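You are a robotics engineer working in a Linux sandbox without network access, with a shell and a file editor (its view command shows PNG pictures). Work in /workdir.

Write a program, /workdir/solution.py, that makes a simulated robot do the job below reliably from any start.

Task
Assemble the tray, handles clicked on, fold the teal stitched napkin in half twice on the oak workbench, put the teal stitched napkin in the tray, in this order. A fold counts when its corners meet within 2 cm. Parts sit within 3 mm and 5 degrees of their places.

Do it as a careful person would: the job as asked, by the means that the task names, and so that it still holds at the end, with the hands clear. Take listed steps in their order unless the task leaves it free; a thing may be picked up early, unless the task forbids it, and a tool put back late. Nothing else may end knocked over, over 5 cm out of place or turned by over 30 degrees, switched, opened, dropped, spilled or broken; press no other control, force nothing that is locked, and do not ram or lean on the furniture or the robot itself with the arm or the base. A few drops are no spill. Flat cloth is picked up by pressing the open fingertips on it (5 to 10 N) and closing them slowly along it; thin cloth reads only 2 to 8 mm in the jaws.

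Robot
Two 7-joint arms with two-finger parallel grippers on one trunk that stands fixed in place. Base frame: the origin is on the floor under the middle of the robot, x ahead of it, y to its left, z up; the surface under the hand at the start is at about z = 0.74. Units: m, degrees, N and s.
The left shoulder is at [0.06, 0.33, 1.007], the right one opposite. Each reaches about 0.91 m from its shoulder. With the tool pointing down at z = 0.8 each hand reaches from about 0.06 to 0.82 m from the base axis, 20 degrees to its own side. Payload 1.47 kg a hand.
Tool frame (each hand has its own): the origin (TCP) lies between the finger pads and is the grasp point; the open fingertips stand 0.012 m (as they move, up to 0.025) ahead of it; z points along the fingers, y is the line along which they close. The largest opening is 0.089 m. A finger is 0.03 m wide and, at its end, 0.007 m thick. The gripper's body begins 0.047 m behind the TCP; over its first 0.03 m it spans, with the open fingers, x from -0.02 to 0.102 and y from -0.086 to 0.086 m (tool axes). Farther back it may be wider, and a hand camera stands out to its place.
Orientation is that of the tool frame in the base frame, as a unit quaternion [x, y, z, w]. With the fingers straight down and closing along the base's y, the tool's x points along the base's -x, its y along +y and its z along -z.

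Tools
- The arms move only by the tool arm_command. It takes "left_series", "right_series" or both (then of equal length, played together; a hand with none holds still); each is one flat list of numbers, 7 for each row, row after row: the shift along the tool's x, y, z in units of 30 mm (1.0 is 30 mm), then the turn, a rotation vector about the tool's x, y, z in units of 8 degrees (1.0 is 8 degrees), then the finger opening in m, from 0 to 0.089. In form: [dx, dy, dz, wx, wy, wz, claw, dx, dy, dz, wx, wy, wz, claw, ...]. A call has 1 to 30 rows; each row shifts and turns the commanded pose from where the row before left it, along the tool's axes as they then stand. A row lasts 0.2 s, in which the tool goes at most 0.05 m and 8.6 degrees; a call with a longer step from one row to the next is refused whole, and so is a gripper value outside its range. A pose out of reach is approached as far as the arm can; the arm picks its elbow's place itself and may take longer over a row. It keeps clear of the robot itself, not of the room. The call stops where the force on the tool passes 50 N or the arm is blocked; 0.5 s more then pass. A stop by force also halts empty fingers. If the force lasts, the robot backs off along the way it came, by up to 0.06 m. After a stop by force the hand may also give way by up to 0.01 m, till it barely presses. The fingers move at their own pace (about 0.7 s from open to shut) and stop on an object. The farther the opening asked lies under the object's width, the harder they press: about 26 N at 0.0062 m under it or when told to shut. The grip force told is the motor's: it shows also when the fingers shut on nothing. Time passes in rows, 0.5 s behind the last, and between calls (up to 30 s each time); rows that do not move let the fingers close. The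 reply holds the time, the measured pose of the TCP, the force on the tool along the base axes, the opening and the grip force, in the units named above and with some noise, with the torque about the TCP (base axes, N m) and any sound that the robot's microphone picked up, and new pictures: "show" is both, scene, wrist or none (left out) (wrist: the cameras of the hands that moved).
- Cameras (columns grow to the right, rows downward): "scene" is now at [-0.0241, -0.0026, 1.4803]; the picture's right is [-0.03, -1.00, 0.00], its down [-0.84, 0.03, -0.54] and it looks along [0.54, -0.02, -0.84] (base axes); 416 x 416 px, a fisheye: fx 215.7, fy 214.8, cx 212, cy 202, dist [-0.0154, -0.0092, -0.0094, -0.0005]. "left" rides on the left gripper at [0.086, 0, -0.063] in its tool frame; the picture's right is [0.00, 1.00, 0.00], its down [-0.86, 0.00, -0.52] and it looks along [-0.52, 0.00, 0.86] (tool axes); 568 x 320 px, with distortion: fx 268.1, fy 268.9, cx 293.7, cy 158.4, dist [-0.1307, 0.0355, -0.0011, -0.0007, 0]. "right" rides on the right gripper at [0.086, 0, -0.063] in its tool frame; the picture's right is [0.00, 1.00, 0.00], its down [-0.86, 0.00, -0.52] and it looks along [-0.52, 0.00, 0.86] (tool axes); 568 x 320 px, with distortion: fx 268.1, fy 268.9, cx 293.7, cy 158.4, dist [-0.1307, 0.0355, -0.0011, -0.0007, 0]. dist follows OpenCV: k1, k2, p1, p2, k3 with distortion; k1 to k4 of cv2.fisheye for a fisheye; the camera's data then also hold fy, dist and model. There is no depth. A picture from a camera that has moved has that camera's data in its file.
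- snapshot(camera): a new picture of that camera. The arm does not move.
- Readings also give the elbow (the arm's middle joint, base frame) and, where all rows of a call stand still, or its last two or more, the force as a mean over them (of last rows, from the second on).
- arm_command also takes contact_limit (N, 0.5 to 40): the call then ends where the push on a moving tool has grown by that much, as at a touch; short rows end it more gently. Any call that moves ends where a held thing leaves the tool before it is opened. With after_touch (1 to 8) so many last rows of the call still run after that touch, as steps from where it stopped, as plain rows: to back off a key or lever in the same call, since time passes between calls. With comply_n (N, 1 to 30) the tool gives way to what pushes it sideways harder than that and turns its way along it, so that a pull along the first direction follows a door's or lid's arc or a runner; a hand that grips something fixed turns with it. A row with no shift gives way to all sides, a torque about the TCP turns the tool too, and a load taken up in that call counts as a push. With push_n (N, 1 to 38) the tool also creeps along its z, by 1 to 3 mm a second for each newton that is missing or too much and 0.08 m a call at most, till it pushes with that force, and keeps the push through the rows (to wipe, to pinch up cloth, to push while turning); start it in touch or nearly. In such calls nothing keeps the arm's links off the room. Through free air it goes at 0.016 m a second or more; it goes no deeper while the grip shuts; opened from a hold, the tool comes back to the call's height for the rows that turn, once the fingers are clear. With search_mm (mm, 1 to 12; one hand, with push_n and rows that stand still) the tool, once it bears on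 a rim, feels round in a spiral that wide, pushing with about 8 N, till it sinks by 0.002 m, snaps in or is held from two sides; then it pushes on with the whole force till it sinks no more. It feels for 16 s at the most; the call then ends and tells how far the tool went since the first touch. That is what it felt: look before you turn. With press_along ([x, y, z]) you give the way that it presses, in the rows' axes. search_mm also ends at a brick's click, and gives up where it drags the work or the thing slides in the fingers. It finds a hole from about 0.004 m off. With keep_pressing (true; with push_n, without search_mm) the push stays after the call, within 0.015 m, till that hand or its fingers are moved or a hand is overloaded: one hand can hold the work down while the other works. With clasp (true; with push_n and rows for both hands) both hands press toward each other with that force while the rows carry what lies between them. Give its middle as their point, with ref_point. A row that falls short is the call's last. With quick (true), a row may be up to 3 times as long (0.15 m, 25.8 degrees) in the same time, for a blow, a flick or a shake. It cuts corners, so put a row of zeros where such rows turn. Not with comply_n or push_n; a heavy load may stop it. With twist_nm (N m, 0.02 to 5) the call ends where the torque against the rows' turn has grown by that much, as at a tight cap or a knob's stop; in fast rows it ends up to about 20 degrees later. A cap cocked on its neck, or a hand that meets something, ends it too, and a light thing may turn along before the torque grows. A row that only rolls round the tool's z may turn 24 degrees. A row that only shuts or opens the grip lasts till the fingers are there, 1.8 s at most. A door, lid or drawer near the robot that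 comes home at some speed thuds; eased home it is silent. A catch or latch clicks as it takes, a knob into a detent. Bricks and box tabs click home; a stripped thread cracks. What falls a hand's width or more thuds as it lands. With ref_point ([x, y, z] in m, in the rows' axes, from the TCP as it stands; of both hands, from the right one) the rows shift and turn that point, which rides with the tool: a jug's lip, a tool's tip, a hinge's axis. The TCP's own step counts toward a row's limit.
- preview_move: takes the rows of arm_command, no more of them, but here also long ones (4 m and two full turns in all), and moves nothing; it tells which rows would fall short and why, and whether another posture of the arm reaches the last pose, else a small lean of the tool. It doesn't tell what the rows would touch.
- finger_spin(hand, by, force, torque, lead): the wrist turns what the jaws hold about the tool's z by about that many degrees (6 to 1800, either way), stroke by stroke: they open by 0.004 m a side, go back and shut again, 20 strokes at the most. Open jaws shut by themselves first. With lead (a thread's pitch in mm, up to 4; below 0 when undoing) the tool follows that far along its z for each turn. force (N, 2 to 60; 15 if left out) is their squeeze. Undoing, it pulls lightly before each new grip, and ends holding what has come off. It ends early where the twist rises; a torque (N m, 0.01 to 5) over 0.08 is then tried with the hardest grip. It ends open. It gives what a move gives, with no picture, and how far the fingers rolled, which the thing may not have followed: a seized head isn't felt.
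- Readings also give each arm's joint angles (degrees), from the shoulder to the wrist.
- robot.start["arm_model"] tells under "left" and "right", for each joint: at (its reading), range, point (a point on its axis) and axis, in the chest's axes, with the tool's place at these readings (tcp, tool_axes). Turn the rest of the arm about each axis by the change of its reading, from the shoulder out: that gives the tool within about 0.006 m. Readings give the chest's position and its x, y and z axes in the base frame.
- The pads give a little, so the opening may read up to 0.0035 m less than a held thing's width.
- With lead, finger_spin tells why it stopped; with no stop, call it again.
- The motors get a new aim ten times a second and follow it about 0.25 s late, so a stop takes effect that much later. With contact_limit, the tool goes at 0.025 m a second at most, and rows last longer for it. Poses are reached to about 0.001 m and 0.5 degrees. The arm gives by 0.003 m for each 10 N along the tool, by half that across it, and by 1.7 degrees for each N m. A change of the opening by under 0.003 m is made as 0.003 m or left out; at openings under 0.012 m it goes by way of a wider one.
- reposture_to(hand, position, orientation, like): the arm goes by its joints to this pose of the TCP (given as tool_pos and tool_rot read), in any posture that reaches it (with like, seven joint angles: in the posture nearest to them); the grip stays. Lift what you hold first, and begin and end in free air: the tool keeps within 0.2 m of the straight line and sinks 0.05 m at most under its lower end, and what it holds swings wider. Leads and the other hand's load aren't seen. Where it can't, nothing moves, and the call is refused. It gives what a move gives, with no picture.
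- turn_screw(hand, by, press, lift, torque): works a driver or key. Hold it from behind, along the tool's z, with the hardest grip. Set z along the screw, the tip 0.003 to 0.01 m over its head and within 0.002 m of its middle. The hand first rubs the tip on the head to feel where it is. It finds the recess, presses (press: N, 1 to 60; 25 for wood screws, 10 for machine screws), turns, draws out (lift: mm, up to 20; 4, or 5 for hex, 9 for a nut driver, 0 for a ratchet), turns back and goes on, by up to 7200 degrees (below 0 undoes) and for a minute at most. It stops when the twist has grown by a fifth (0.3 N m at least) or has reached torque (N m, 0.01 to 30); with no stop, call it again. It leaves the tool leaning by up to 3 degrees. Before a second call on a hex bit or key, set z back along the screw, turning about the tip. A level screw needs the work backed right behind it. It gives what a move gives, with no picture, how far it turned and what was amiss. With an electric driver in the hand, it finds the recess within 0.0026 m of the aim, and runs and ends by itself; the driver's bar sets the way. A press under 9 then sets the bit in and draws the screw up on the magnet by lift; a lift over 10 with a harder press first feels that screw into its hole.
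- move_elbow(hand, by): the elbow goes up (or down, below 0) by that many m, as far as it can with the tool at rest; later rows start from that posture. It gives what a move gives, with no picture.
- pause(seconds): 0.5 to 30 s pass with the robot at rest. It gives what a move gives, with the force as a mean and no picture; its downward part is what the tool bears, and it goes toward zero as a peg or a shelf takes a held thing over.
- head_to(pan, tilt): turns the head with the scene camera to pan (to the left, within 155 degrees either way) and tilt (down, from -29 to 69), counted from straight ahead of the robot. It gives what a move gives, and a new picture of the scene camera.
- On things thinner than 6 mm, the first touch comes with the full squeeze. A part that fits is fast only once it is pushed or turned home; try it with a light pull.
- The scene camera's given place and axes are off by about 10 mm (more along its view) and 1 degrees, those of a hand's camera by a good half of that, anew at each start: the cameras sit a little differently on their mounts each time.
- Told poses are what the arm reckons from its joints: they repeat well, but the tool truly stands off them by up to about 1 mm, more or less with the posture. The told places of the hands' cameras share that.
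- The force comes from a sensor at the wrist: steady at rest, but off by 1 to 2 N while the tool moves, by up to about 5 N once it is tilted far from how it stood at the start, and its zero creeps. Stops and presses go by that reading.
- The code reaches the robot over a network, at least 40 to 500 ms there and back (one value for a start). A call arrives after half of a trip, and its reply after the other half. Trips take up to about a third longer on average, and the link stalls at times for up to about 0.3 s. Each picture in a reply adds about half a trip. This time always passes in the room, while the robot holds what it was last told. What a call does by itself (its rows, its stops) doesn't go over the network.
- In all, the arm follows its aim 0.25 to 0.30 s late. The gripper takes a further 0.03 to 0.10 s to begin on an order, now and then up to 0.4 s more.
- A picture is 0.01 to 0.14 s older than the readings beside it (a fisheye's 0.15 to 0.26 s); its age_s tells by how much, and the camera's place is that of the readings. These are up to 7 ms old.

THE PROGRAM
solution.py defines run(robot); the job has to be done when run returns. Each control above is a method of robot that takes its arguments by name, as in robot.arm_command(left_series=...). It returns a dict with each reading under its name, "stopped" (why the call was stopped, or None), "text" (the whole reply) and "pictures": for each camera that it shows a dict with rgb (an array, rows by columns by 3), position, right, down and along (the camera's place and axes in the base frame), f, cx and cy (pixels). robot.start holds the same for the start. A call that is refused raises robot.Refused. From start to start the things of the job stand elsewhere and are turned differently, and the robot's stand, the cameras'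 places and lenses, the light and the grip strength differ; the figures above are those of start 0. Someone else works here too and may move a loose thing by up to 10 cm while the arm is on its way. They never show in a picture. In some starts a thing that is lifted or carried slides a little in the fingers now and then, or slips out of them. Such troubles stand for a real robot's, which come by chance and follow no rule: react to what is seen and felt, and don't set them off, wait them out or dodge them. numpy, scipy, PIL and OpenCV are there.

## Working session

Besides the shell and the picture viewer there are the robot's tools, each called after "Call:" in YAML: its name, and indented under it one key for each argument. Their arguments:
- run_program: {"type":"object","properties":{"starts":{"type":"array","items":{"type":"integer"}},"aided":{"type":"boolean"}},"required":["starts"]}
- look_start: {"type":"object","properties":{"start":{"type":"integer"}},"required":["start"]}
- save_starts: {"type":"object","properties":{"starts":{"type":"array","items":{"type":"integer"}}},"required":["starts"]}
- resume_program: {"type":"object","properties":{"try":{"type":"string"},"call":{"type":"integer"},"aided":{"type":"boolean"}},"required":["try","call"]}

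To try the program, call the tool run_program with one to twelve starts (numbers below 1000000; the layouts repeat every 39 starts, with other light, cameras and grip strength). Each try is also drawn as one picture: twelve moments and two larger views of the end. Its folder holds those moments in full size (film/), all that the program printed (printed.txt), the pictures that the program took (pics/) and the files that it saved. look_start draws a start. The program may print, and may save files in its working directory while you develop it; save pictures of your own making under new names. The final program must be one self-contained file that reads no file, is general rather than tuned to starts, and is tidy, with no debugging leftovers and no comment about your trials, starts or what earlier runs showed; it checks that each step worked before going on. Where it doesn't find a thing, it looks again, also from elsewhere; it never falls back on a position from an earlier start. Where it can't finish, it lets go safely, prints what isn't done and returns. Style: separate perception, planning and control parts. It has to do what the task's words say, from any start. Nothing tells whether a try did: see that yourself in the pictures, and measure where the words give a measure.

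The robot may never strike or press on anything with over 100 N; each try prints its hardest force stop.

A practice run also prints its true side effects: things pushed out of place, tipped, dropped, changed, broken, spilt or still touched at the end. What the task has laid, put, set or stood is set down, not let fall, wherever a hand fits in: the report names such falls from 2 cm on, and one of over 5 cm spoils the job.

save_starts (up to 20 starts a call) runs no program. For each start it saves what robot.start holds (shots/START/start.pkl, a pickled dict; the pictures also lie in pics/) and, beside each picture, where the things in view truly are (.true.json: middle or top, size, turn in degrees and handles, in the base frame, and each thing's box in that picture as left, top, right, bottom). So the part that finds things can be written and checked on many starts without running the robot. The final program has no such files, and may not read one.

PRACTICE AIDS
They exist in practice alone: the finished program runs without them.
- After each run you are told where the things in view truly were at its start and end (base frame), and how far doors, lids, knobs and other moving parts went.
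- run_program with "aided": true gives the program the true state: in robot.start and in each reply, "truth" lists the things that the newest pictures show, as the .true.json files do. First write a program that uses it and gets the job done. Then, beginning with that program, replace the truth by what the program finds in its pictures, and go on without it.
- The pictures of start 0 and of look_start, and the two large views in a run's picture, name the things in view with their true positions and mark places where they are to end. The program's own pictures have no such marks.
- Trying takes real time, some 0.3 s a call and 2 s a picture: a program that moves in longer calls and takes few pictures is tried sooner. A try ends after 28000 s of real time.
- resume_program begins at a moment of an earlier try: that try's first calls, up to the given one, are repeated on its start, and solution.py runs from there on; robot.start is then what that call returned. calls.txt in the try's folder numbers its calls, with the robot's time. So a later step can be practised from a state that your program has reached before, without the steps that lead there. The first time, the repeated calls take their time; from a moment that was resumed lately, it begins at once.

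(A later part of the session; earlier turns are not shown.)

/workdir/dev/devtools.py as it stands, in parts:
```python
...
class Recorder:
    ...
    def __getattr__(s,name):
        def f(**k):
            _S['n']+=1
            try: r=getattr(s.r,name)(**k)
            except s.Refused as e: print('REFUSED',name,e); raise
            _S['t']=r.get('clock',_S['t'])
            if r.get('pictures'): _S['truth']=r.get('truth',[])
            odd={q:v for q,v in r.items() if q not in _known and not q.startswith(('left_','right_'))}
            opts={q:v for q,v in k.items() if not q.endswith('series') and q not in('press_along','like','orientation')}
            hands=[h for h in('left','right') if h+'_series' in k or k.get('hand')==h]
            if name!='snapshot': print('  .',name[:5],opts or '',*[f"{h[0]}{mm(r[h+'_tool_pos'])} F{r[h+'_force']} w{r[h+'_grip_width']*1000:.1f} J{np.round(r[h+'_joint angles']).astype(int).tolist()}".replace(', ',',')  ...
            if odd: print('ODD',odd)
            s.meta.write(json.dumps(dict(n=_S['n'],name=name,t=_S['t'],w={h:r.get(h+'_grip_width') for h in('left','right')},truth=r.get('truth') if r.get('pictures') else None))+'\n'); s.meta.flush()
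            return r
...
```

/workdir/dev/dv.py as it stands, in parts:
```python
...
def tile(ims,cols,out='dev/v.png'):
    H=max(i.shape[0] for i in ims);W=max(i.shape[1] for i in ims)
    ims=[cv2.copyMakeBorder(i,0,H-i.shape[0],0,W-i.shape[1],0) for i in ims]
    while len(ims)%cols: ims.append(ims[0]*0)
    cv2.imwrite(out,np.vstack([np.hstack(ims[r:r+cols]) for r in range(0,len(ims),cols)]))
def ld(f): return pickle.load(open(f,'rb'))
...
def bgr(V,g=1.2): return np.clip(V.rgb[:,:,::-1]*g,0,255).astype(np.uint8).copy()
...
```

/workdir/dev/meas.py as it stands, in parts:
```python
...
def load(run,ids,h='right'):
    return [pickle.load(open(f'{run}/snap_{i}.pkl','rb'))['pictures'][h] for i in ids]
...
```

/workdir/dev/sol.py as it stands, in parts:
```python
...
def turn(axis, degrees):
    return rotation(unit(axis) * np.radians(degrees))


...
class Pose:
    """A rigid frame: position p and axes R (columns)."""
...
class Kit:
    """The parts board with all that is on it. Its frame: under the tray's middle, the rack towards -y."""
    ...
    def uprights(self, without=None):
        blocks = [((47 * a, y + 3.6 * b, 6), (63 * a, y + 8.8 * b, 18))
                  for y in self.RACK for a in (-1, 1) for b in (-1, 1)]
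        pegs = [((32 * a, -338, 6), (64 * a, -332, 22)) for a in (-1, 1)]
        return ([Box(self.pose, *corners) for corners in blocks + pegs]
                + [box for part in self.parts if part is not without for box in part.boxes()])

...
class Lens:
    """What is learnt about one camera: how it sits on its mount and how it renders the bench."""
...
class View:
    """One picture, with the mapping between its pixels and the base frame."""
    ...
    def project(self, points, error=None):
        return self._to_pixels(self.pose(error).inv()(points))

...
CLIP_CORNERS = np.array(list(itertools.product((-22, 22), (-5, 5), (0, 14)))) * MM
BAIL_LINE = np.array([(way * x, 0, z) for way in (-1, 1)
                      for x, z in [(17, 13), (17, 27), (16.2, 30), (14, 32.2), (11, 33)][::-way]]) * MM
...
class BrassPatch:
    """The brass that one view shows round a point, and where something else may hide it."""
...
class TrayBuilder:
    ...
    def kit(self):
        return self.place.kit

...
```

Call:
run_program:
  starts: [2,26,1]
  aided: true

```text
start 2: the program ran to its end; ended at 577 s after 305 calls; force stops 1, the hardest at 55 N; side effects: none; picture: runs/034_start2/film.png
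truly, at the start (base frame, m): notched tray side middle [0.638, -0.27, 0.767], turned 0.0 degrees; plain tray side middle [0.638, -0.316, 0.763], turned 0.0 degrees; notched tray side middle [0.638, -0.362, 0.767], turned 0.0 degrees; plain tray side middle [0.638, -0.408, 0.763], turned 0.0 degrees; brass handle middle [0.73, -0.445, 0.75], turned 35.0 degrees; brass handle middle [0.558, -0.462, 0.75], turned 84.0 degrees; teal stitched napkin middle [0.661, 0.178, 0.741], its own corners [[0.826, 0.109, 0.741], [0.735, 0.335, 0.742], [0.505, 0.246, 0.741], [0.596, 0.019, 0.743]], 100% lying open; oak workbench top [0.648, -0.44, 0.74], turned -90.0 degrees; tray top [0.638, -0.125, 0.754], turned -90.0 degrees; napkin tray middle [0.638, -0.125, 0.75], turned -90.0 degrees
truly, at the end (base frame, m): notched tray side middle [0.632, -0.021, 0.743], turned 1.0 degrees; plain tray side middle [0.748, -0.119, 0.746], turned 89.0 degrees; notched tray side middle [0.628, -0.394, 0.767], turned 1.0 degrees; plain tray side middle [0.435, -0.027, 0.757], turned -7.0 degrees; brass handle middle [0.549, -0.494, 0.75], turned 85.0 degrees; teal stitched napkin middle [0.661, 0.178, 0.741], its own corners [[0.826, 0.109, 0.741], [0.735, 0.335, 0.742], [0.505, 0.246, 0.741], [0.596, 0.019, 0.743]], 100% lying open; oak workbench top [0.648, -0.44, 0.74], turned -90.0 degrees; tray top [0.624, -0.158, 0.754], turned -89.0 degrees; napkin tray middle [0.624, -0.158, 0.75], turned -89.0 degrees; tray parts board middle [0.626, -0.293, 0.751], turned -89.0 degrees

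start 26: the program ran to its end; ended at 737 s after 355 calls; force stops 0; side effects: none; picture: runs/034_start26/film.png
truly, at the start (base frame, m): notched tray side middle [0.688, -0.12, 0.767], turned 0.0 degrees; plain tray side middle [0.688, -0.166, 0.763], turned 0.0 degrees; notched tray side middle [0.688, -0.212, 0.767], turned 0.0 degrees; plain tray side middle [0.688, -0.258, 0.763], turned 0.0 degrees; brass handle middle [0.76, -0.419, 0.744], turned 0.0 degrees; brass handle middle [0.618, -0.29, 0.75], turned -179.0 degrees; teal stitched napkin middle [0.702, 0.335, 0.741], its own corners [[0.848, 0.231, 0.741], [0.809, 0.472, 0.742], [0.565, 0.435, 0.741], [0.603, 0.194, 0.743]], 100% lying open; oak workbench top [0.698, -0.29, 0.74], turned -90.0 degrees; tray top [0.688, 0.025, 0.754], turned -90.0 degrees; napkin tray middle [0.688, 0.025, 0.75], turned -90.0 degrees
truly, at the end (base frame, m): notched tray side middle [0.69, 0.112, 0.77], turned -1.0 degrees; plain tray side middle [0.786, 0.002, 0.757], turned 89.0 degrees; notched tray side middle [0.687, -0.226, 0.767], turned 0.0 degrees; plain tray side middle [0.61, -0.009, 0.767], turned 89.0 degrees; brass handle middle [0.76, -0.419, 0.744], turned 0.0 degrees; brass handle middle [0.616, -0.303, 0.75], turned -180.0 degrees; teal stitched napkin middle [0.702, 0.335, 0.741], its own corners [[0.848, 0.231, 0.741], [0.809, 0.472, 0.742], [0.565, 0.435, 0.741], [0.603, 0.194, 0.743]], 100% lying open; oak workbench top [0.698, -0.29, 0.74], turned -90.0 degrees; tray top [0.689, 0.01, 0.754], turned -91.0 degrees; tray parts board middle [0.688, -0.124, 0.751], turned -90.0 degrees; napkin tray middle [0.689, 0.01, 0.75], turned -91.0 degrees

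start 1: the program ran to its end; ended at 812 s after 315 calls; force stops 0; side effects: none; picture: runs/034_start1/film.png
truly, at the start (base frame, m): notched tray side middle [0.588, -0.17, 0.767], turned 0.0 degrees; plain tray side middle [0.588, -0.216, 0.763], turned 0.0 degrees; notched tray side middle [0.588, -0.262, 0.767], turned 0.0 degrees; plain tray side middle [0.588, -0.308, 0.763], turned 0.0 degrees; brass handle middle [0.636, -0.119, 0.758], turned -125.0 degrees; brass handle middle [0.58, -0.384, 0.75], turned 47.0 degrees; teal stitched napkin middle [0.62, 0.289, 0.741], its own corners [[0.699, 0.128, 0.741], [0.779, 0.359, 0.742], [0.547, 0.443, 0.741], [0.467, 0.212, 0.743]], 100% lying open; oak workbench top [0.598, -0.34, 0.74], turned -90.0 degrees; tray top [0.588, -0.025, 0.754], turned -90.0 degrees; napkin tray middle [0.588, -0.025, 0.75], turned -90.0 degrees
truly, at the end (base frame, m): notched tray side middle [0.594, 0.1, 0.751], turned 15.0 degrees; plain tray side middle [0.657, -0.009, 0.757], turned 93.0 degrees; notched tray side middle [0.58, -0.268, 0.767], turned 1.0 degrees; plain tray side middle [0.485, 0.002, 0.767], turned 92.0 degrees; brass handle middle [0.409, -0.06, 0.758], turned -180.0 degrees; teal stitched napkin middle [0.62, 0.289, 0.741], its own corners [[0.699, 0.128, 0.741], [0.779, 0.359, 0.742], [0.547, 0.443, 0.741], [0.467, 0.212, 0.743]], 100% lying open; oak workbench top [0.598, -0.34, 0.74], turned -90.0 degrees; tray top [0.574, -0.03, 0.754], turned -88.0 degrees; napkin tray middle [0.574, -0.03, 0.75], turned -88.0 degrees; tray parts board middle [0.577, -0.165, 0.751], turned -89.0 degrees
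```

```bash
cd /workdir; head -75 runs/034_start2/log.txt | cut -c1-190
```

```text
[1 3]   . repos {'hand': 'left', 'position': [0.48, 0.52, 0.98]} l[480.0,520.4,979.9] F[-0.4,-0.6,-0.4] w88.8 J[-10,-2,-14,117,0,65,-24] 
[2 7]   . repos {'hand': 'right', 'position': [0.48, -0.52, 0.98]} r[480.2,-519.7,979.9] F[0.1,-0.3,0.0] w88.8 J[-14,-2,-10,117,-1,65,-24] 
[3 8]   . arm_c  r[479.9,-520.4,979.9] F[0.0,-0.3,0.0] w88.8 J[-14,-2,-10,117,0,65,-25] 
[3 8] ODD {"right joints allow a turn about the tool's z of": [200.0, -150.0]}
[4 9]   . head_ {'pan': -5, 'tilt': 55.0} 
[5 10]   . pause {'seconds': 0.5} 
[6 10] ODD {'taken': ''}
[7 15]   . arm_c  r[648.3,-153.1,956.1] F[-0.3,0.0,0.1] w88.8 J[16,30,3,78,-7,73,103] 
[7 15] ODD {"right joints allow a turn about the tool's z of": [80.0, -300.0]}
[8 15] ODD {'taken': ''}
[9 18]   . arm_c  r[611.4,-133.8,867.6] F[-0.2,-0.3,0.0] w88.8 J[8,20,14,113,-18,35,36] 
[9 18] ODD {"right joints allow a turn about the tool's z of": [190.0, -230.0]}
[10 18] ODD {'taken': ''}
[11 22]   . arm_c  r[643.3,-185.2,900.3] F[1.1,-1.2,0.0] w88.8 J[-31,34,45,97,2,53,-81] 
[11 22] ODD {"right joints allow a turn about the tool's z of": [280.0, -120.0]}
[12 22] ODD {'taken': ''}
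[12 22] < calibrate [7.5, 0.2, 10.0] [-0.07 -0.25  0.12] share 0.99 err [0.4, 0.3, -1.9] true yaw -90.0 tilt 0 yaw -0.13 (0.8s)
[13 27]   . arm_c  r[480.2,-520.2,980.3] F[0.0,0.1,0.1] w88.8 J[-48,-2,24,117,1,65,-26] 
[13 27] ODD {"right joints allow a turn about the tool's z of": [200.0, -150.0]}
[14 31]   . arm_c  l[567.8,-121.0,952.4] F[0.0,-0.1,-0.1] w88.8 J[32,28,18,90,-41,46,68] 
[14 31] ODD {"left joints allow a turn about the tool's z of": [250.0, -160.0]}
[15 31] ODD {'taken': ''}
[16 34]   . arm_c  l[624.5,-96.2,866.0] F[0.0,0.2,0.0] w88.8 J[10,50,38,74,-26,51,-15] 
[16 34] ODD {"left joints allow a turn about the tool's z of": [170.0, -210.0]}
[17 34] ODD {'taken': ''}
[18 38]   . arm_c  l[479.7,520.2,981.5] F[0.0,-0.1,-0.1] w88.8 J[-46,-3,22,118,1,65,-25] 
[18 38] ODD {"left joints allow a turn about the tool's z of": [150.0, -200.0]}
[18 38] < calibrate [0.9, 2.4, 2.2] [-0.69  0.19 -0.16] share 1.00 err [-0.1, 1.3, -1.7] true yaw -90.0 tilt 0 yaw -0.11 (0.5s)
[19 41]   . arm_c  r[586.9,-325.0,1004.7] F[0.0,-0.1,0.6] w88.8 J[-40,-8,40,127,8,35,-5] 
[19 41] ODD {"right joints allow a turn about the tool's z of": [210.0, -170.0]}
[20 41] ODD {'taken': ''}
[21 44]   . arm_c  r[690.3,-400.9,822.5] F[-1.0,0.3,0.1] w88.8 J[-24,38,29,98,-59,48,44] 
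[21 44] ODD {"right joints allow a turn about the tool's z of": [200.0, -220.0]}
[22 44] ODD {'taken': ''}
[23 47]   . arm_c  r[653.7,-454.7,819.7] F[0.5,-1.0,1.2] w88.8 J[-68,45,47,121,-50,-4,29] 
[23 47] ODD {"right joints allow a turn about the tool's z of": [250.0, -220.0]}
[24 47] ODD {'taken': ''}
[24 47] < fit_handle cost 718 share 0.89 [724.3, -436.8, 758.7] yaw 33.4 tilt 176.3 err [-6.2, 9.3, -9.3] true yaw 35.0 tilt 97 (1.9s)
[24 47] < fit_handle cost 831 share 0.87 [711.8, -444.0, 748.0] yaw 2.5 tilt 93.9 err [-2.8, 10.2, -3.3] true yaw 35.0 tilt 97 (2.1s)
[24 47] < fit_handle cost 722 share 0.87 [721.9, -437.0, 740.0] yaw 33.4 tilt 17.3 err [-3.2, 10.4, 7.1] true yaw 35.0 tilt 97 (2.0s)
[24 47] < fit_handle cost 891 share 0.85 [737.8, -427.6, 745.9] yaw 82.4 tilt 90.4 err [-7.8, 8.5, -4.2] true yaw 35.0 tilt 97 (2.1s)
[24 47] < find_handle [724.3, -436.8, 758.7] yaw 33.4 tilt 176.3 err [-6.2, 9.3, -9.3] true yaw 35.0 tilt 97 (8.6s)
[25 58]   . arm_c  r[516.7,-420.6,823.0] F[-1.1,0.5,0.2] w88.8 J[-32,10,28,136,-56,35,54] 
[25 58] ODD {"right joints allow a turn about the tool's z of": [120.0, -230.0]}
[26 58] ODD {'taken': ''}
[27 61]   . arm_c  r[477.4,-468.1,805.8] F[0.3,-0.7,0.8] w88.8 J[-102,41,64,135,-151,-2,122] 
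[27 61] ODD {"right joints allow a turn about the tool's z of": [130.0, -320.0]}
[28 61] ODD {'taken': ''}
[28 61] < fit_handle cost 729 share 0.86 [547.8, -460.3, 757.2] yaw -94.7 tilt 177.4 err [-9.4, 1.8, -10.8] true yaw 84.0 tilt 97 (2.5s)
[28 61] < fit_handle cost 1123 share 0.76 [550.7, -447.0, 758.7] yaw -93.8 tilt 127.3 err [-8.8, 0.8, -2.2] true yaw 84.0 tilt 97 (2.4s)
[28 61] < fit_handle cost 1036 share 0.81 [551.7, -444.2, 746.2] yaw -51.9 tilt 88.7 err [-9.5, 0.1, -3.4] true yaw 84.0 tilt 97 (2.5s)
[28 61] < fit_handle cost 733 share 0.86 [547.7, -459.9, 757.0] yaw 85.0 tilt 175.1 err [-9.5, 0.8, -10.9] true yaw 84.0 tilt 97 (2.5s)
[28 61] < find_handle [547.8, -460.3, 757.2] yaw -94.7 tilt 177.4 err [-9.4, 1.8, -10.8] true yaw 84.0 tilt 97 (10.5s)
[28 61] < survey None (22.5s)
[29 73]   . arm_c  r[476.8,-467.8,939.5] F[0.4,-0.5,1.0] w88.8 J[-124,16,88,130,-141,-26,131] 
[29 73] ODD {"right joints allow a turn about the tool's z of": [70.0, -340.0]}
[30 76]   . repos {'hand': 'right', 'position': [0.4768, -0.4678, 0.94]} r[476.4,-467.9,940.5] F[-0.3,0.3,0.2] w88.8 J[-25,-4,6,126,0,58,0] 
[31 78]   . arm_c  r[597.4,-286.1,895.4] F[-0.8,0.2,0.4] w88.8 J[-9,9,18,125,-36,33,34] 
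[31 78] ODD {"right joints allow a turn about the tool's z of": [140.0, -210.0]}
[32 78] ODD {'taken': ''}
[33 80]   . arm_c  r[597.2,-344.7,894.9] F[0.4,-0.5,0.4] w88.8 J[-24,8,20,127,26,28,-23] 
[33 80] ODD {"right joints allow a turn about the tool's z of": [200.0, -210.0]}
[34 80] ODD {'taken': ''}
[34 80] < fit_standing_side share 0.91 [637.4, -315.5, 745.3] yaw -0.1 tilt 0.2 err [-0.6, 0.5, -0.7] true yaw 0.0 tilt 0 (0.1s)
[34 80] < is_home False plain side [-190.8, 83.5, -2.8] yaw -90.0 tilt 0.2 (0.0s)
[34 80] < plan_fitting plain side tip [0.0, 0.0, 12.2] lean 0 tilt 0 spare 32 roll -2 73 goal [721.4, -124.9, 784.8] (0.2s)
[35 82]   . arm_c  r[637.0,-315.3,816.7] F[-0.2,0.2,-0.1] w25.6 J[-7,31,10,101,-7,49,6] 
[35 82] ODD {"right joints allow a turn about the tool's z of": [210.0, -210.0]}
[36 84]   . arm_c  r[637.3,-315.4,817.0] F[-0.1,0.1,-0.1] w25.6 J[-7,31,10,101,-7,49,6] 
[36 84] ODD {"right joints allow a turn about the tool's z of": [210.0, -210.0]}
[37 85]   . arm_c  r[637.3,-315.5,817.0] F[-0.2,0.1,0.0] w25.6 J[-7,31,10,101,-6,48,6] 
[37 85] ODD {"right joints allow a turn about the tool's z of": [200.0, -210.0]}
[38 87]   . arm_c {'contact_limit': 6} r[637.6,-315.4,781.7] F[-0.1,-0.1,0.1] w25.6 J[-6,34,9,102,-8,44,7] 
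[38 87] ODD {"right joints allow a turn about the tool's z of": [210.0, -210.0]}
[39 88]   . arm_c  r[637.6,-315.4,781.6] F[0.0,-0.3,0.0] w6.1 J[-6,34,9,102,-8,44,6] 
```

```bash
cd /workdir; sed -i "s/if q not in _known and not q.startswith(('left_','right_'))}/if q not in _known and not q.startswith(('left_','right_')) and 'joints allow' not in q and q!='taken'}/" dev/devtools.py
cat > dev/lg.sh <<'E'
#!/bin/bash
# lg.sh run [from] [to] [width]
grep -v -E "joints allow a turn about the tool's z of\": \[[-0-9., ]*\]\}$|'taken': ''\}$" /workdir/runs/$1/log.txt | awk -v a=${2:-0} -v b=${3:-99999} '{n=substr($1,2)+0; if(substr($1,1,1)!="["||(n>=a&&n<=b)) print}' | sed 's/, /,/g; s/   \. arm_c / ./' | cut -c1-${4:-170}
E
chmod +x dev/lg.sh; dev/lg.sh 034_start2 39 100
```

```text
[39 88] . r[637.6,-315.4,781.6] F[0.0,-0.3,0.0] w6.1 J[-6,34,9,102,-8,44,6] 
[40 92] . r[721.9,-125.4,801.2] F[-0.2,0.3,0.1] w6.1 J[4,59,24,59,-22,66,-63] 
[41 92] < fit_tray share 0.90 d [0.6,-0.1,-0.1] -0.24 err [1.0,0.2,-2.0] true yaw -90.0 tilt 0 (0.0s)
[42 94] . r[722.0,-125.0,791.5] F[-0.2,0.1,-0.2] w6.1 J[5,60,24,57,-22,67,-64] 
[43 95] . r[721.7,-125.5,792.1] F[-0.1,0.3,-0.1] w6.1 J[5,60,24,58,-22,66,-63] 
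[44 96] . r[722.1,-124.3,791.2] F[-0.2,0.1,-0.3] w6.1 J[5,60,24,58,-22,66,-63] 
[44 96] > push_home [0.1,0.8,6.5]
[45 97] .{'contact_limit': 5} r[722.2,-124.4,789.3] F[-0.1,0.1,0.2] w6.1 J[5,60,24,58,-22,66,-63] stopped in row 3 (right hand): the force on the tool changed by as much 
[45 97] ODD {"right joints allow a turn about the tool's z of": [260.0,-120.0],'stopped in row 3 (right hand)': "the force on the tool changed by as much as was asked; th
[46 114] .{'push_n': 10,'search_mm': 4} r[719.6,-128.3,784.3] F[2.6,1.7,4.3] w6.1 J[4,59,23,61,-22,64,-63] 
[46 114] ODD {"right joints allow a turn about the tool's z of": [260.0,-120.0],'the right tool went since the first touch': [-0.003,-0.0041,-0.0049]}
[47 116] .{'contact_limit': 5} r[719.4,-128.5,784.3] F[3.0,1.2,-0.1] w6.1 J[4,58,23,62,-22,63,-63] stopped in row 2 (right hand): the force on the tool changed by as much
[47 116] ODD {"right joints allow a turn about the tool's z of": [260.0,-120.0],'stopped in row 2 (right hand)': "the force on the tool changed by as much as was asked; t
[48 117] .{'push_n': 10} r[719.7,-128.8,784.2] F[-0.9,-0.5,10.9] w6.1 J[4,59,23,61,-21,64,-63] 
[48 117] < push_home True off [-2.3,-3.7,-0.5] (0.0s)
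[49 119] . r[720.1,-129.2,784.4] F[-0.3,0.2,0.3] w26.0 J[4,59,23,61,-21,64,-63] 
[50 120] . r[718.5,-129.9,831.1] F[-0.3,0.1,-0.1] w26.0 J[4,56,23,59,-20,69,-63] 
[51 122] . r[690.0,-169.0,898.9] F[0.6,-0.8,0.5] w26.0 J[-22,33,39,98,-5,37,-80] 
[53 123] . r[732.9,-175.4,899.3] F[0.9,-0.6,-0.1] w26.0 J[-8,60,34,45,-6,81,-76] 
[54 123] < fit_standing_side share 0.98 [720.7,-128.5,748.0] yaw 89.3 tilt 0.5 err [0.6,0.4,-2.0] true yaw 89.0 tilt 0 (0.1s)
[54 123] < is_home False plain side [-3.4,1.3,0.0] yaw -0.5 tilt 0.5 (0.0s)
[54 123] < plan_fitting plain side tip [0.0,0.0,12.2] lean 0 tilt 0 spare 31 roll 72 73 goal [722.0,-125.1,784.7] (0.3s)
[55 125] . r[720.2,-128.4,819.9] F[0.1,0.2,0.3] w26.0 J[4,56,23,60,-21,67,-64] 
[56 126] . r[720.3,-128.6,819.8] F[0.0,0.1,0.4] w26.0 J[4,57,23,59,-20,68,-64] 
[57 128] . r[720.2,-128.7,819.8] F[0.1,0.1,0.2] w26.0 J[4,56,23,60,-21,67,-63] 
[58 130] .{'contact_limit': 6} r[721.0,-129.4,784.0] F[-0.4,0.2,0.2] w26.0 J[5,60,22,59,-21,64,-63] 
[59 131] . r[720.6,-128.1,784.1] F[-1.4,0.5,0.6] w6.1 J[5,60,22,59,-21,65,-63] 
[60 133] . r[722.3,-125.7,800.7] F[-0.2,0.1,-0.3] w6.1 J[5,59,23,58,-21,67,-64] 
[61 133] < fit_tray share 1.00 d [-0.8,0.7,-0.1] -0.52 err [1.2,-0.0,-2.1] true yaw -90.0 tilt 0 (0.1s)
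[62 134] . r[721.1,-125.1,791.6] F[-0.1,0.1,-0.4] w6.1 J[5,59,22,59,-21,65,-63] 
[63 135] . r[721.1,-124.7,791.6] F[0.0,0.0,-0.4] w6.1 J[6,60,22,58,-21,66,-64] 
[64 136] . r[721.1,-124.8,791.5] F[-0.1,0.2,-0.2] w6.1 J[5,59,22,59,-21,65,-63] 
[64 136] > push_home [-0.1,-0.0,6.9]
[65 138] .{'contact_limit': 5} r[721.3,-124.5,787.6] F[-0.4,0.0,0.5] w6.1 J[5,60,22,58,-21,65,-63] stopped in row 4 (right hand): the force on the tool changed by as much
[65 138] ODD {"right joints allow a turn about the tool's z of": [260.0,-120.0],'stopped in row 4 (right hand)': "the force on the tool changed by as much as was asked; t
[66 152] .{'push_n': 10,'search_mm': 4} r[718.6,-124.5,783.6] F[0.5,0.2,1.1] w6.1 J[5,59,22,61,-20,63,-63] stopped in row 4 (right hand): it sank and bears again,or is he
[66 152] ODD {"right joints allow a turn about the tool's z of": [260.0,-120.0],'the right tool went since the first touch': [-0.003,0.0002,-0.0043],'stopped in row 4 (ri
[67 154] .{'contact_limit': 5} r[718.7,-124.4,783.6] F[0.4,0.2,0.6] w6.1 J[5,59,22,61,-20,63,-63] stopped in row 1 (right hand): the force on the tool changed by as much 
[67 154] ODD {"right joints allow a turn about the tool's z of": [260.0,-120.0],'stopped in row 1 (right hand)': "the force on the tool changed by as much as was asked; t
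[68 155] .{'push_n': 10} r[719.0,-124.3,783.5] F[-5.1,-1.9,10.3] w6.1 J[5,59,22,60,-20,64,-63] 
[68 155] < push_home True off [-2.2,0.5,-1.1] (0.0s)
[69 156] . r[718.8,-124.3,783.4] F[-0.2,0.3,0.4] w26.0 J[5,59,22,61,-20,63,-64] 
[70 157] . r[718.0,-123.7,831.8] F[0.0,0.1,-0.1] w26.0 J[5,55,23,59,-19,68,-64] 
[71 159] . r[689.5,-165.3,898.3] F[0.9,-0.8,0.5] w26.0 J[-21,33,38,98,-4,37,-80] 
[73 161] . r[732.1,-170.3,897.8] F[1.2,-0.6,-0.1] w26.0 J[-8,60,33,45,-5,81,-77] 
[74 161] < fit_standing_side share 1.00 [719.6,-124.3,747.9] yaw 89.4 tilt 0.3 err [0.6,-0.4,-2.1] true yaw 90.0 tilt 0 (0.1s)
[74 161] < is_home True plain side [0.5,1.6,-0.0] yaw -0.0 tilt 0.3 (0.0s)
[75 166] . r[597.3,-377.6,895.2] F[-0.3,0.4,0.4] w26.0 J[-8,7,5,128,-30,26,19] 
[77 168] . r[597.0,-437.3,894.9] F[0.8,-0.4,0.5] w26.0 J[-28,11,13,122,29,34,-36] 
[78 168] < fit_standing_side share 0.92 [636.4,-407.3,745.1] yaw -0.1 tilt 0.3 err [-0.7,-0.3,-0.9] true yaw 0.0 tilt 0 (0.1s)
[78 168] < is_home False plain side [283.3,83.7,-2.8] yaw 90.5 tilt 0.3 (0.0s)
[78 168] < plan_fitting plain side tip [0.0,0.0,12.2] lean 0 tilt 0 spare 187 roll 8 67 goal [555.3,-123.3,784.6] (0.2s)
[79 170] . r[636.0,-407.1,816.5] F[-0.2,0.1,0.1] w26.0 J[-11,31,4,100,-3,48,-6] 
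[80 172] .{'contact_limit': 6} r[636.2,-406.9,781.8] F[0.0,0.1,0.3] w26.0 J[-11,34,4,101,-3,44,-6] 
[81 173] . r[636.1,-407.0,781.5] F[-0.1,-0.4,0.2] w6.1 J[-11,35,4,101,-3,44,-6] 
[82 177] . r[555.8,-123.4,801.8] F[0.1,0.1,-0.1] w6.1 J[-2,28,26,112,-17,44,-55] 
[83 177] < fit_tray share 1.00 d [-2.4,-1.0,0.2] -0.35 err [-0.2,-0.1,-1.9] true yaw -90.0 tilt 0 (0.1s)
[84 178] . r[552.8,-124.5,791.4] F[0.2,0.2,-0.3] w6.1 J[-2,29,26,113,-18,42,-55] 
[84 178] > push_home [-0.0,0.1,6.6]
[85 180] .{'contact_limit': 5} r[553.0,-124.6,784.7] F[-0.1,0.2,0.3] w6.1 J[-1,30,25,113,-18,42,-55] stopped in row 4 (right hand): the force on the tool changed by as mu
[85 180] ODD {"right joints allow a turn about the tool's z of": [280.0,-140.0],'stopped in row 4 (right hand)': "the force on the tool changed by as much as was asked; t
[86 181] .{'push_n': 10} r[553.2,-124.4,784.6] F[-4.5,-2.0,10.2] w6.1 J[-1,30,25,113,-18,42,-55] 
[86 181] < push_home True off [0.4,0.2,-0.2] (0.0s)
[87 183] . r[553.1,-124.5,784.7] F[0.3,0.1,0.3] w26.0 J[-1,30,25,113,-18,42,-55] 
[88 184] . r[552.7,-124.6,834.2] F[0.3,0.1,-0.2] w26.0 J[-3,24,28,112,-15,48,-57] 
[89 185] . r[524.1,-165.0,899.9] F[0.9,-0.6,0.5] w26.0 J[-23,0,40,136,33,30,-103] 
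[91 188] . r[582.0,-165.2,898.5] F[0.7,-0.6,-0.2] w26.0 J[-18,29,32,95,8,68,-78] 
[92 188] < fit_standing_side share 0.95 [553.4,-123.2,748.4] yaw 89.7 tilt 0.1 err [0.4,0.8,-1.6] true yaw 90.0 tilt 0 (0.1s)
[92 188] < is_home True plain side [-1.4,0.5,0.3] yaw -180.0 tilt 0.1 (0.0s)
[93 192] . r[598.1,-239.5,895.4] F[-0.4,0.2,0.5] w26.0 J[6,10,9,122,-34,36,37] 
[95 194] . r[596.8,-299.2,894.5] F[0.6,-0.6,0.6] w26.0 J[-15,8,16,128,25,26,-18] 
[96 194] < fit_standing_side share 0.93 [637.2,-269.3,745.6] yaw -0.1 tilt 0.1 err [0.1,-0.3,-0.4] true yaw 0.0 tilt 0 (0.0s)
[96 194] < is_home False notched side [-2.2,227.2,-2.5] yaw -179.8 tilt 0.1 (0.0s)
[96 194] < plan_fitting notched side tip [0.0,0.0,12.2] lean 0 tilt 0 spare 80 roll -6 -27 goal [636.3,-42.1,784.8] (0.0s)
[97 196] . r[637.4,-269.7,817.9] F[-0.2,-0.1,0.1] w26.0 J[-1,31,8,100,-5,49,10] 
[98 197] . r[637.3,-269.6,816.8] F[0.0,0.2,0.1] w26.0 J[0,31,7,100,-6,49,10] 
[99 198] . r[637.2,-268.3,817.7] F[0.1,0.1,0.1] w26.0 J[-1,31,8,100,-5,49,9] 
[100 201] .{'contact_limit': 6} r[637.1,-269.4,782.6] F[0.1,0.1,0.1] w26.0 J[0,35,7,101,-6,45,10] 
```

```bash
cd /workdir; cat >> dev/dv.py <<'E'
class Run:
    def __init__(s,name,tag='survey'):
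        s.d=f'/workdir/runs/{name}'; s.meta={m['n']:m for m in map(json.loads,open(s.d+'/meta.jsonl'))}
        s.lens={c:Lens() for c in('left','right','scene')}; s.kit=None
        if tag and os.path.exists(f'{s.d}/state_{tag}.pkl'):
            st=ld(f'{s.d}/state_{tag}.pkl')
            for c,(e,b) in st['lens'].items(): s.lens[c].error=e; s.lens[c].bench_colour=b
            s.kit=Kit(Pose(*st['kit'][:2])); s.parts=st['kit'][2]
        s.pics=sorted((int(os.path.basename(f)[:-4].split('_')[0]),os.path.basename(f)[:-4].split('_')[1]) for f in glob.glob(s.d+'/pics/*.png'))
    def view(s,n,cam=None):
        cam=cam or [c for k,c in s.pics if k==n][0]; f=f'{s.d}/pics/{n:03d}_{cam}'
        p=json.load(open(f+'.json')); p['rgb']=cv2.imread(f+'.png')[:,:,::-1].copy()
        return View(p,s.lens[cam],None if cam=='scene' else (s.meta[n]['w'][cam] if n else 0.0887))
    def truth(s,n,name): return [t for t in s.meta[n]['truth'] or [] if name in t['name']]
def zoom(V,centre,half=60,k=4,g=1.3):
    c=np.round(V.project(centre)).astype(int) if len(centre)==3 else np.array(centre); o=c-half
    im=cv2.warpAffine(bgr(V,g),np.float32([[k,0,-o[0]*k+(k-1)/2],[0,k,-o[1]*k+(k-1)/2]]),(2*half*k,2*half*k),flags=cv2.INTER_CUBIC)
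    def draw(P,col=(0,255,0),line=False):
        q=np.round(((V.project(P)-o)*k+(k-1)/2)*8).astype(np.int32)
        if line: cv2.polylines(im,[q],False,col,1,cv2.LINE_AA,3)
        else:
            for a in q: cv2.circle(im,tuple(a.tolist()),8,col,-1,cv2.LINE_AA,3)
    return im,draw
def draw_handle(draw,H,col=(0,255,0)):
    draw(H(BAIL_LINE),col,True)
    for i,j in itertools.combinations(range(8),2):
        if bin(i^j).count('1')==1: draw(H(CLIP_CORNERS[[i,j]]),col,True)
E
cat > dev/t_m.py <<'E'
from dv import *
r=Run('034_start2'); ims=[]
H=Pose([0.730,-0.445,0.750],turn(Z,35)@turn(X,97)); H=H@Pose([0,0,-0.018])
for n in(22,24):
    V=r.view(n); im,d=zoom(V,H(Z*0.018),50,4); draw_handle(d,H); ims.append(im)
    P=BrassPatch(V,H(Z*0.018),r.kit.uprights()); ims.append(cv2.cvtColor(cv2.resize((P.map*255).astype(np.uint8),(400,400)),cv2.COLOR_GRAY2BGR))
ims+=[cv2.resize(bgr(r.view(n)),(400,225)) for n in(22,24,41,83)]
tile(ims,4)
E
python3 dev/t_m.py
```

```text
Traceback (most recent call last):
  File "/workdir/dev/t_m.py", line 5, in <module>
    V=r.view(n); im,d=zoom(V,H(Z*0.018),50,4); draw_handle(d,H); ims.append(im)
  File "/workdir/dev/dv.py", line 39, in view
    cam=cam or [c for k,c in s.pics if k==n][0]; f=f'{s.d}/pics/{n:03d}_{cam}'
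               ~~~~~~~~~~~~~~~~~~~~~~~~~~~~~^^^
IndexError: list index out of range
```

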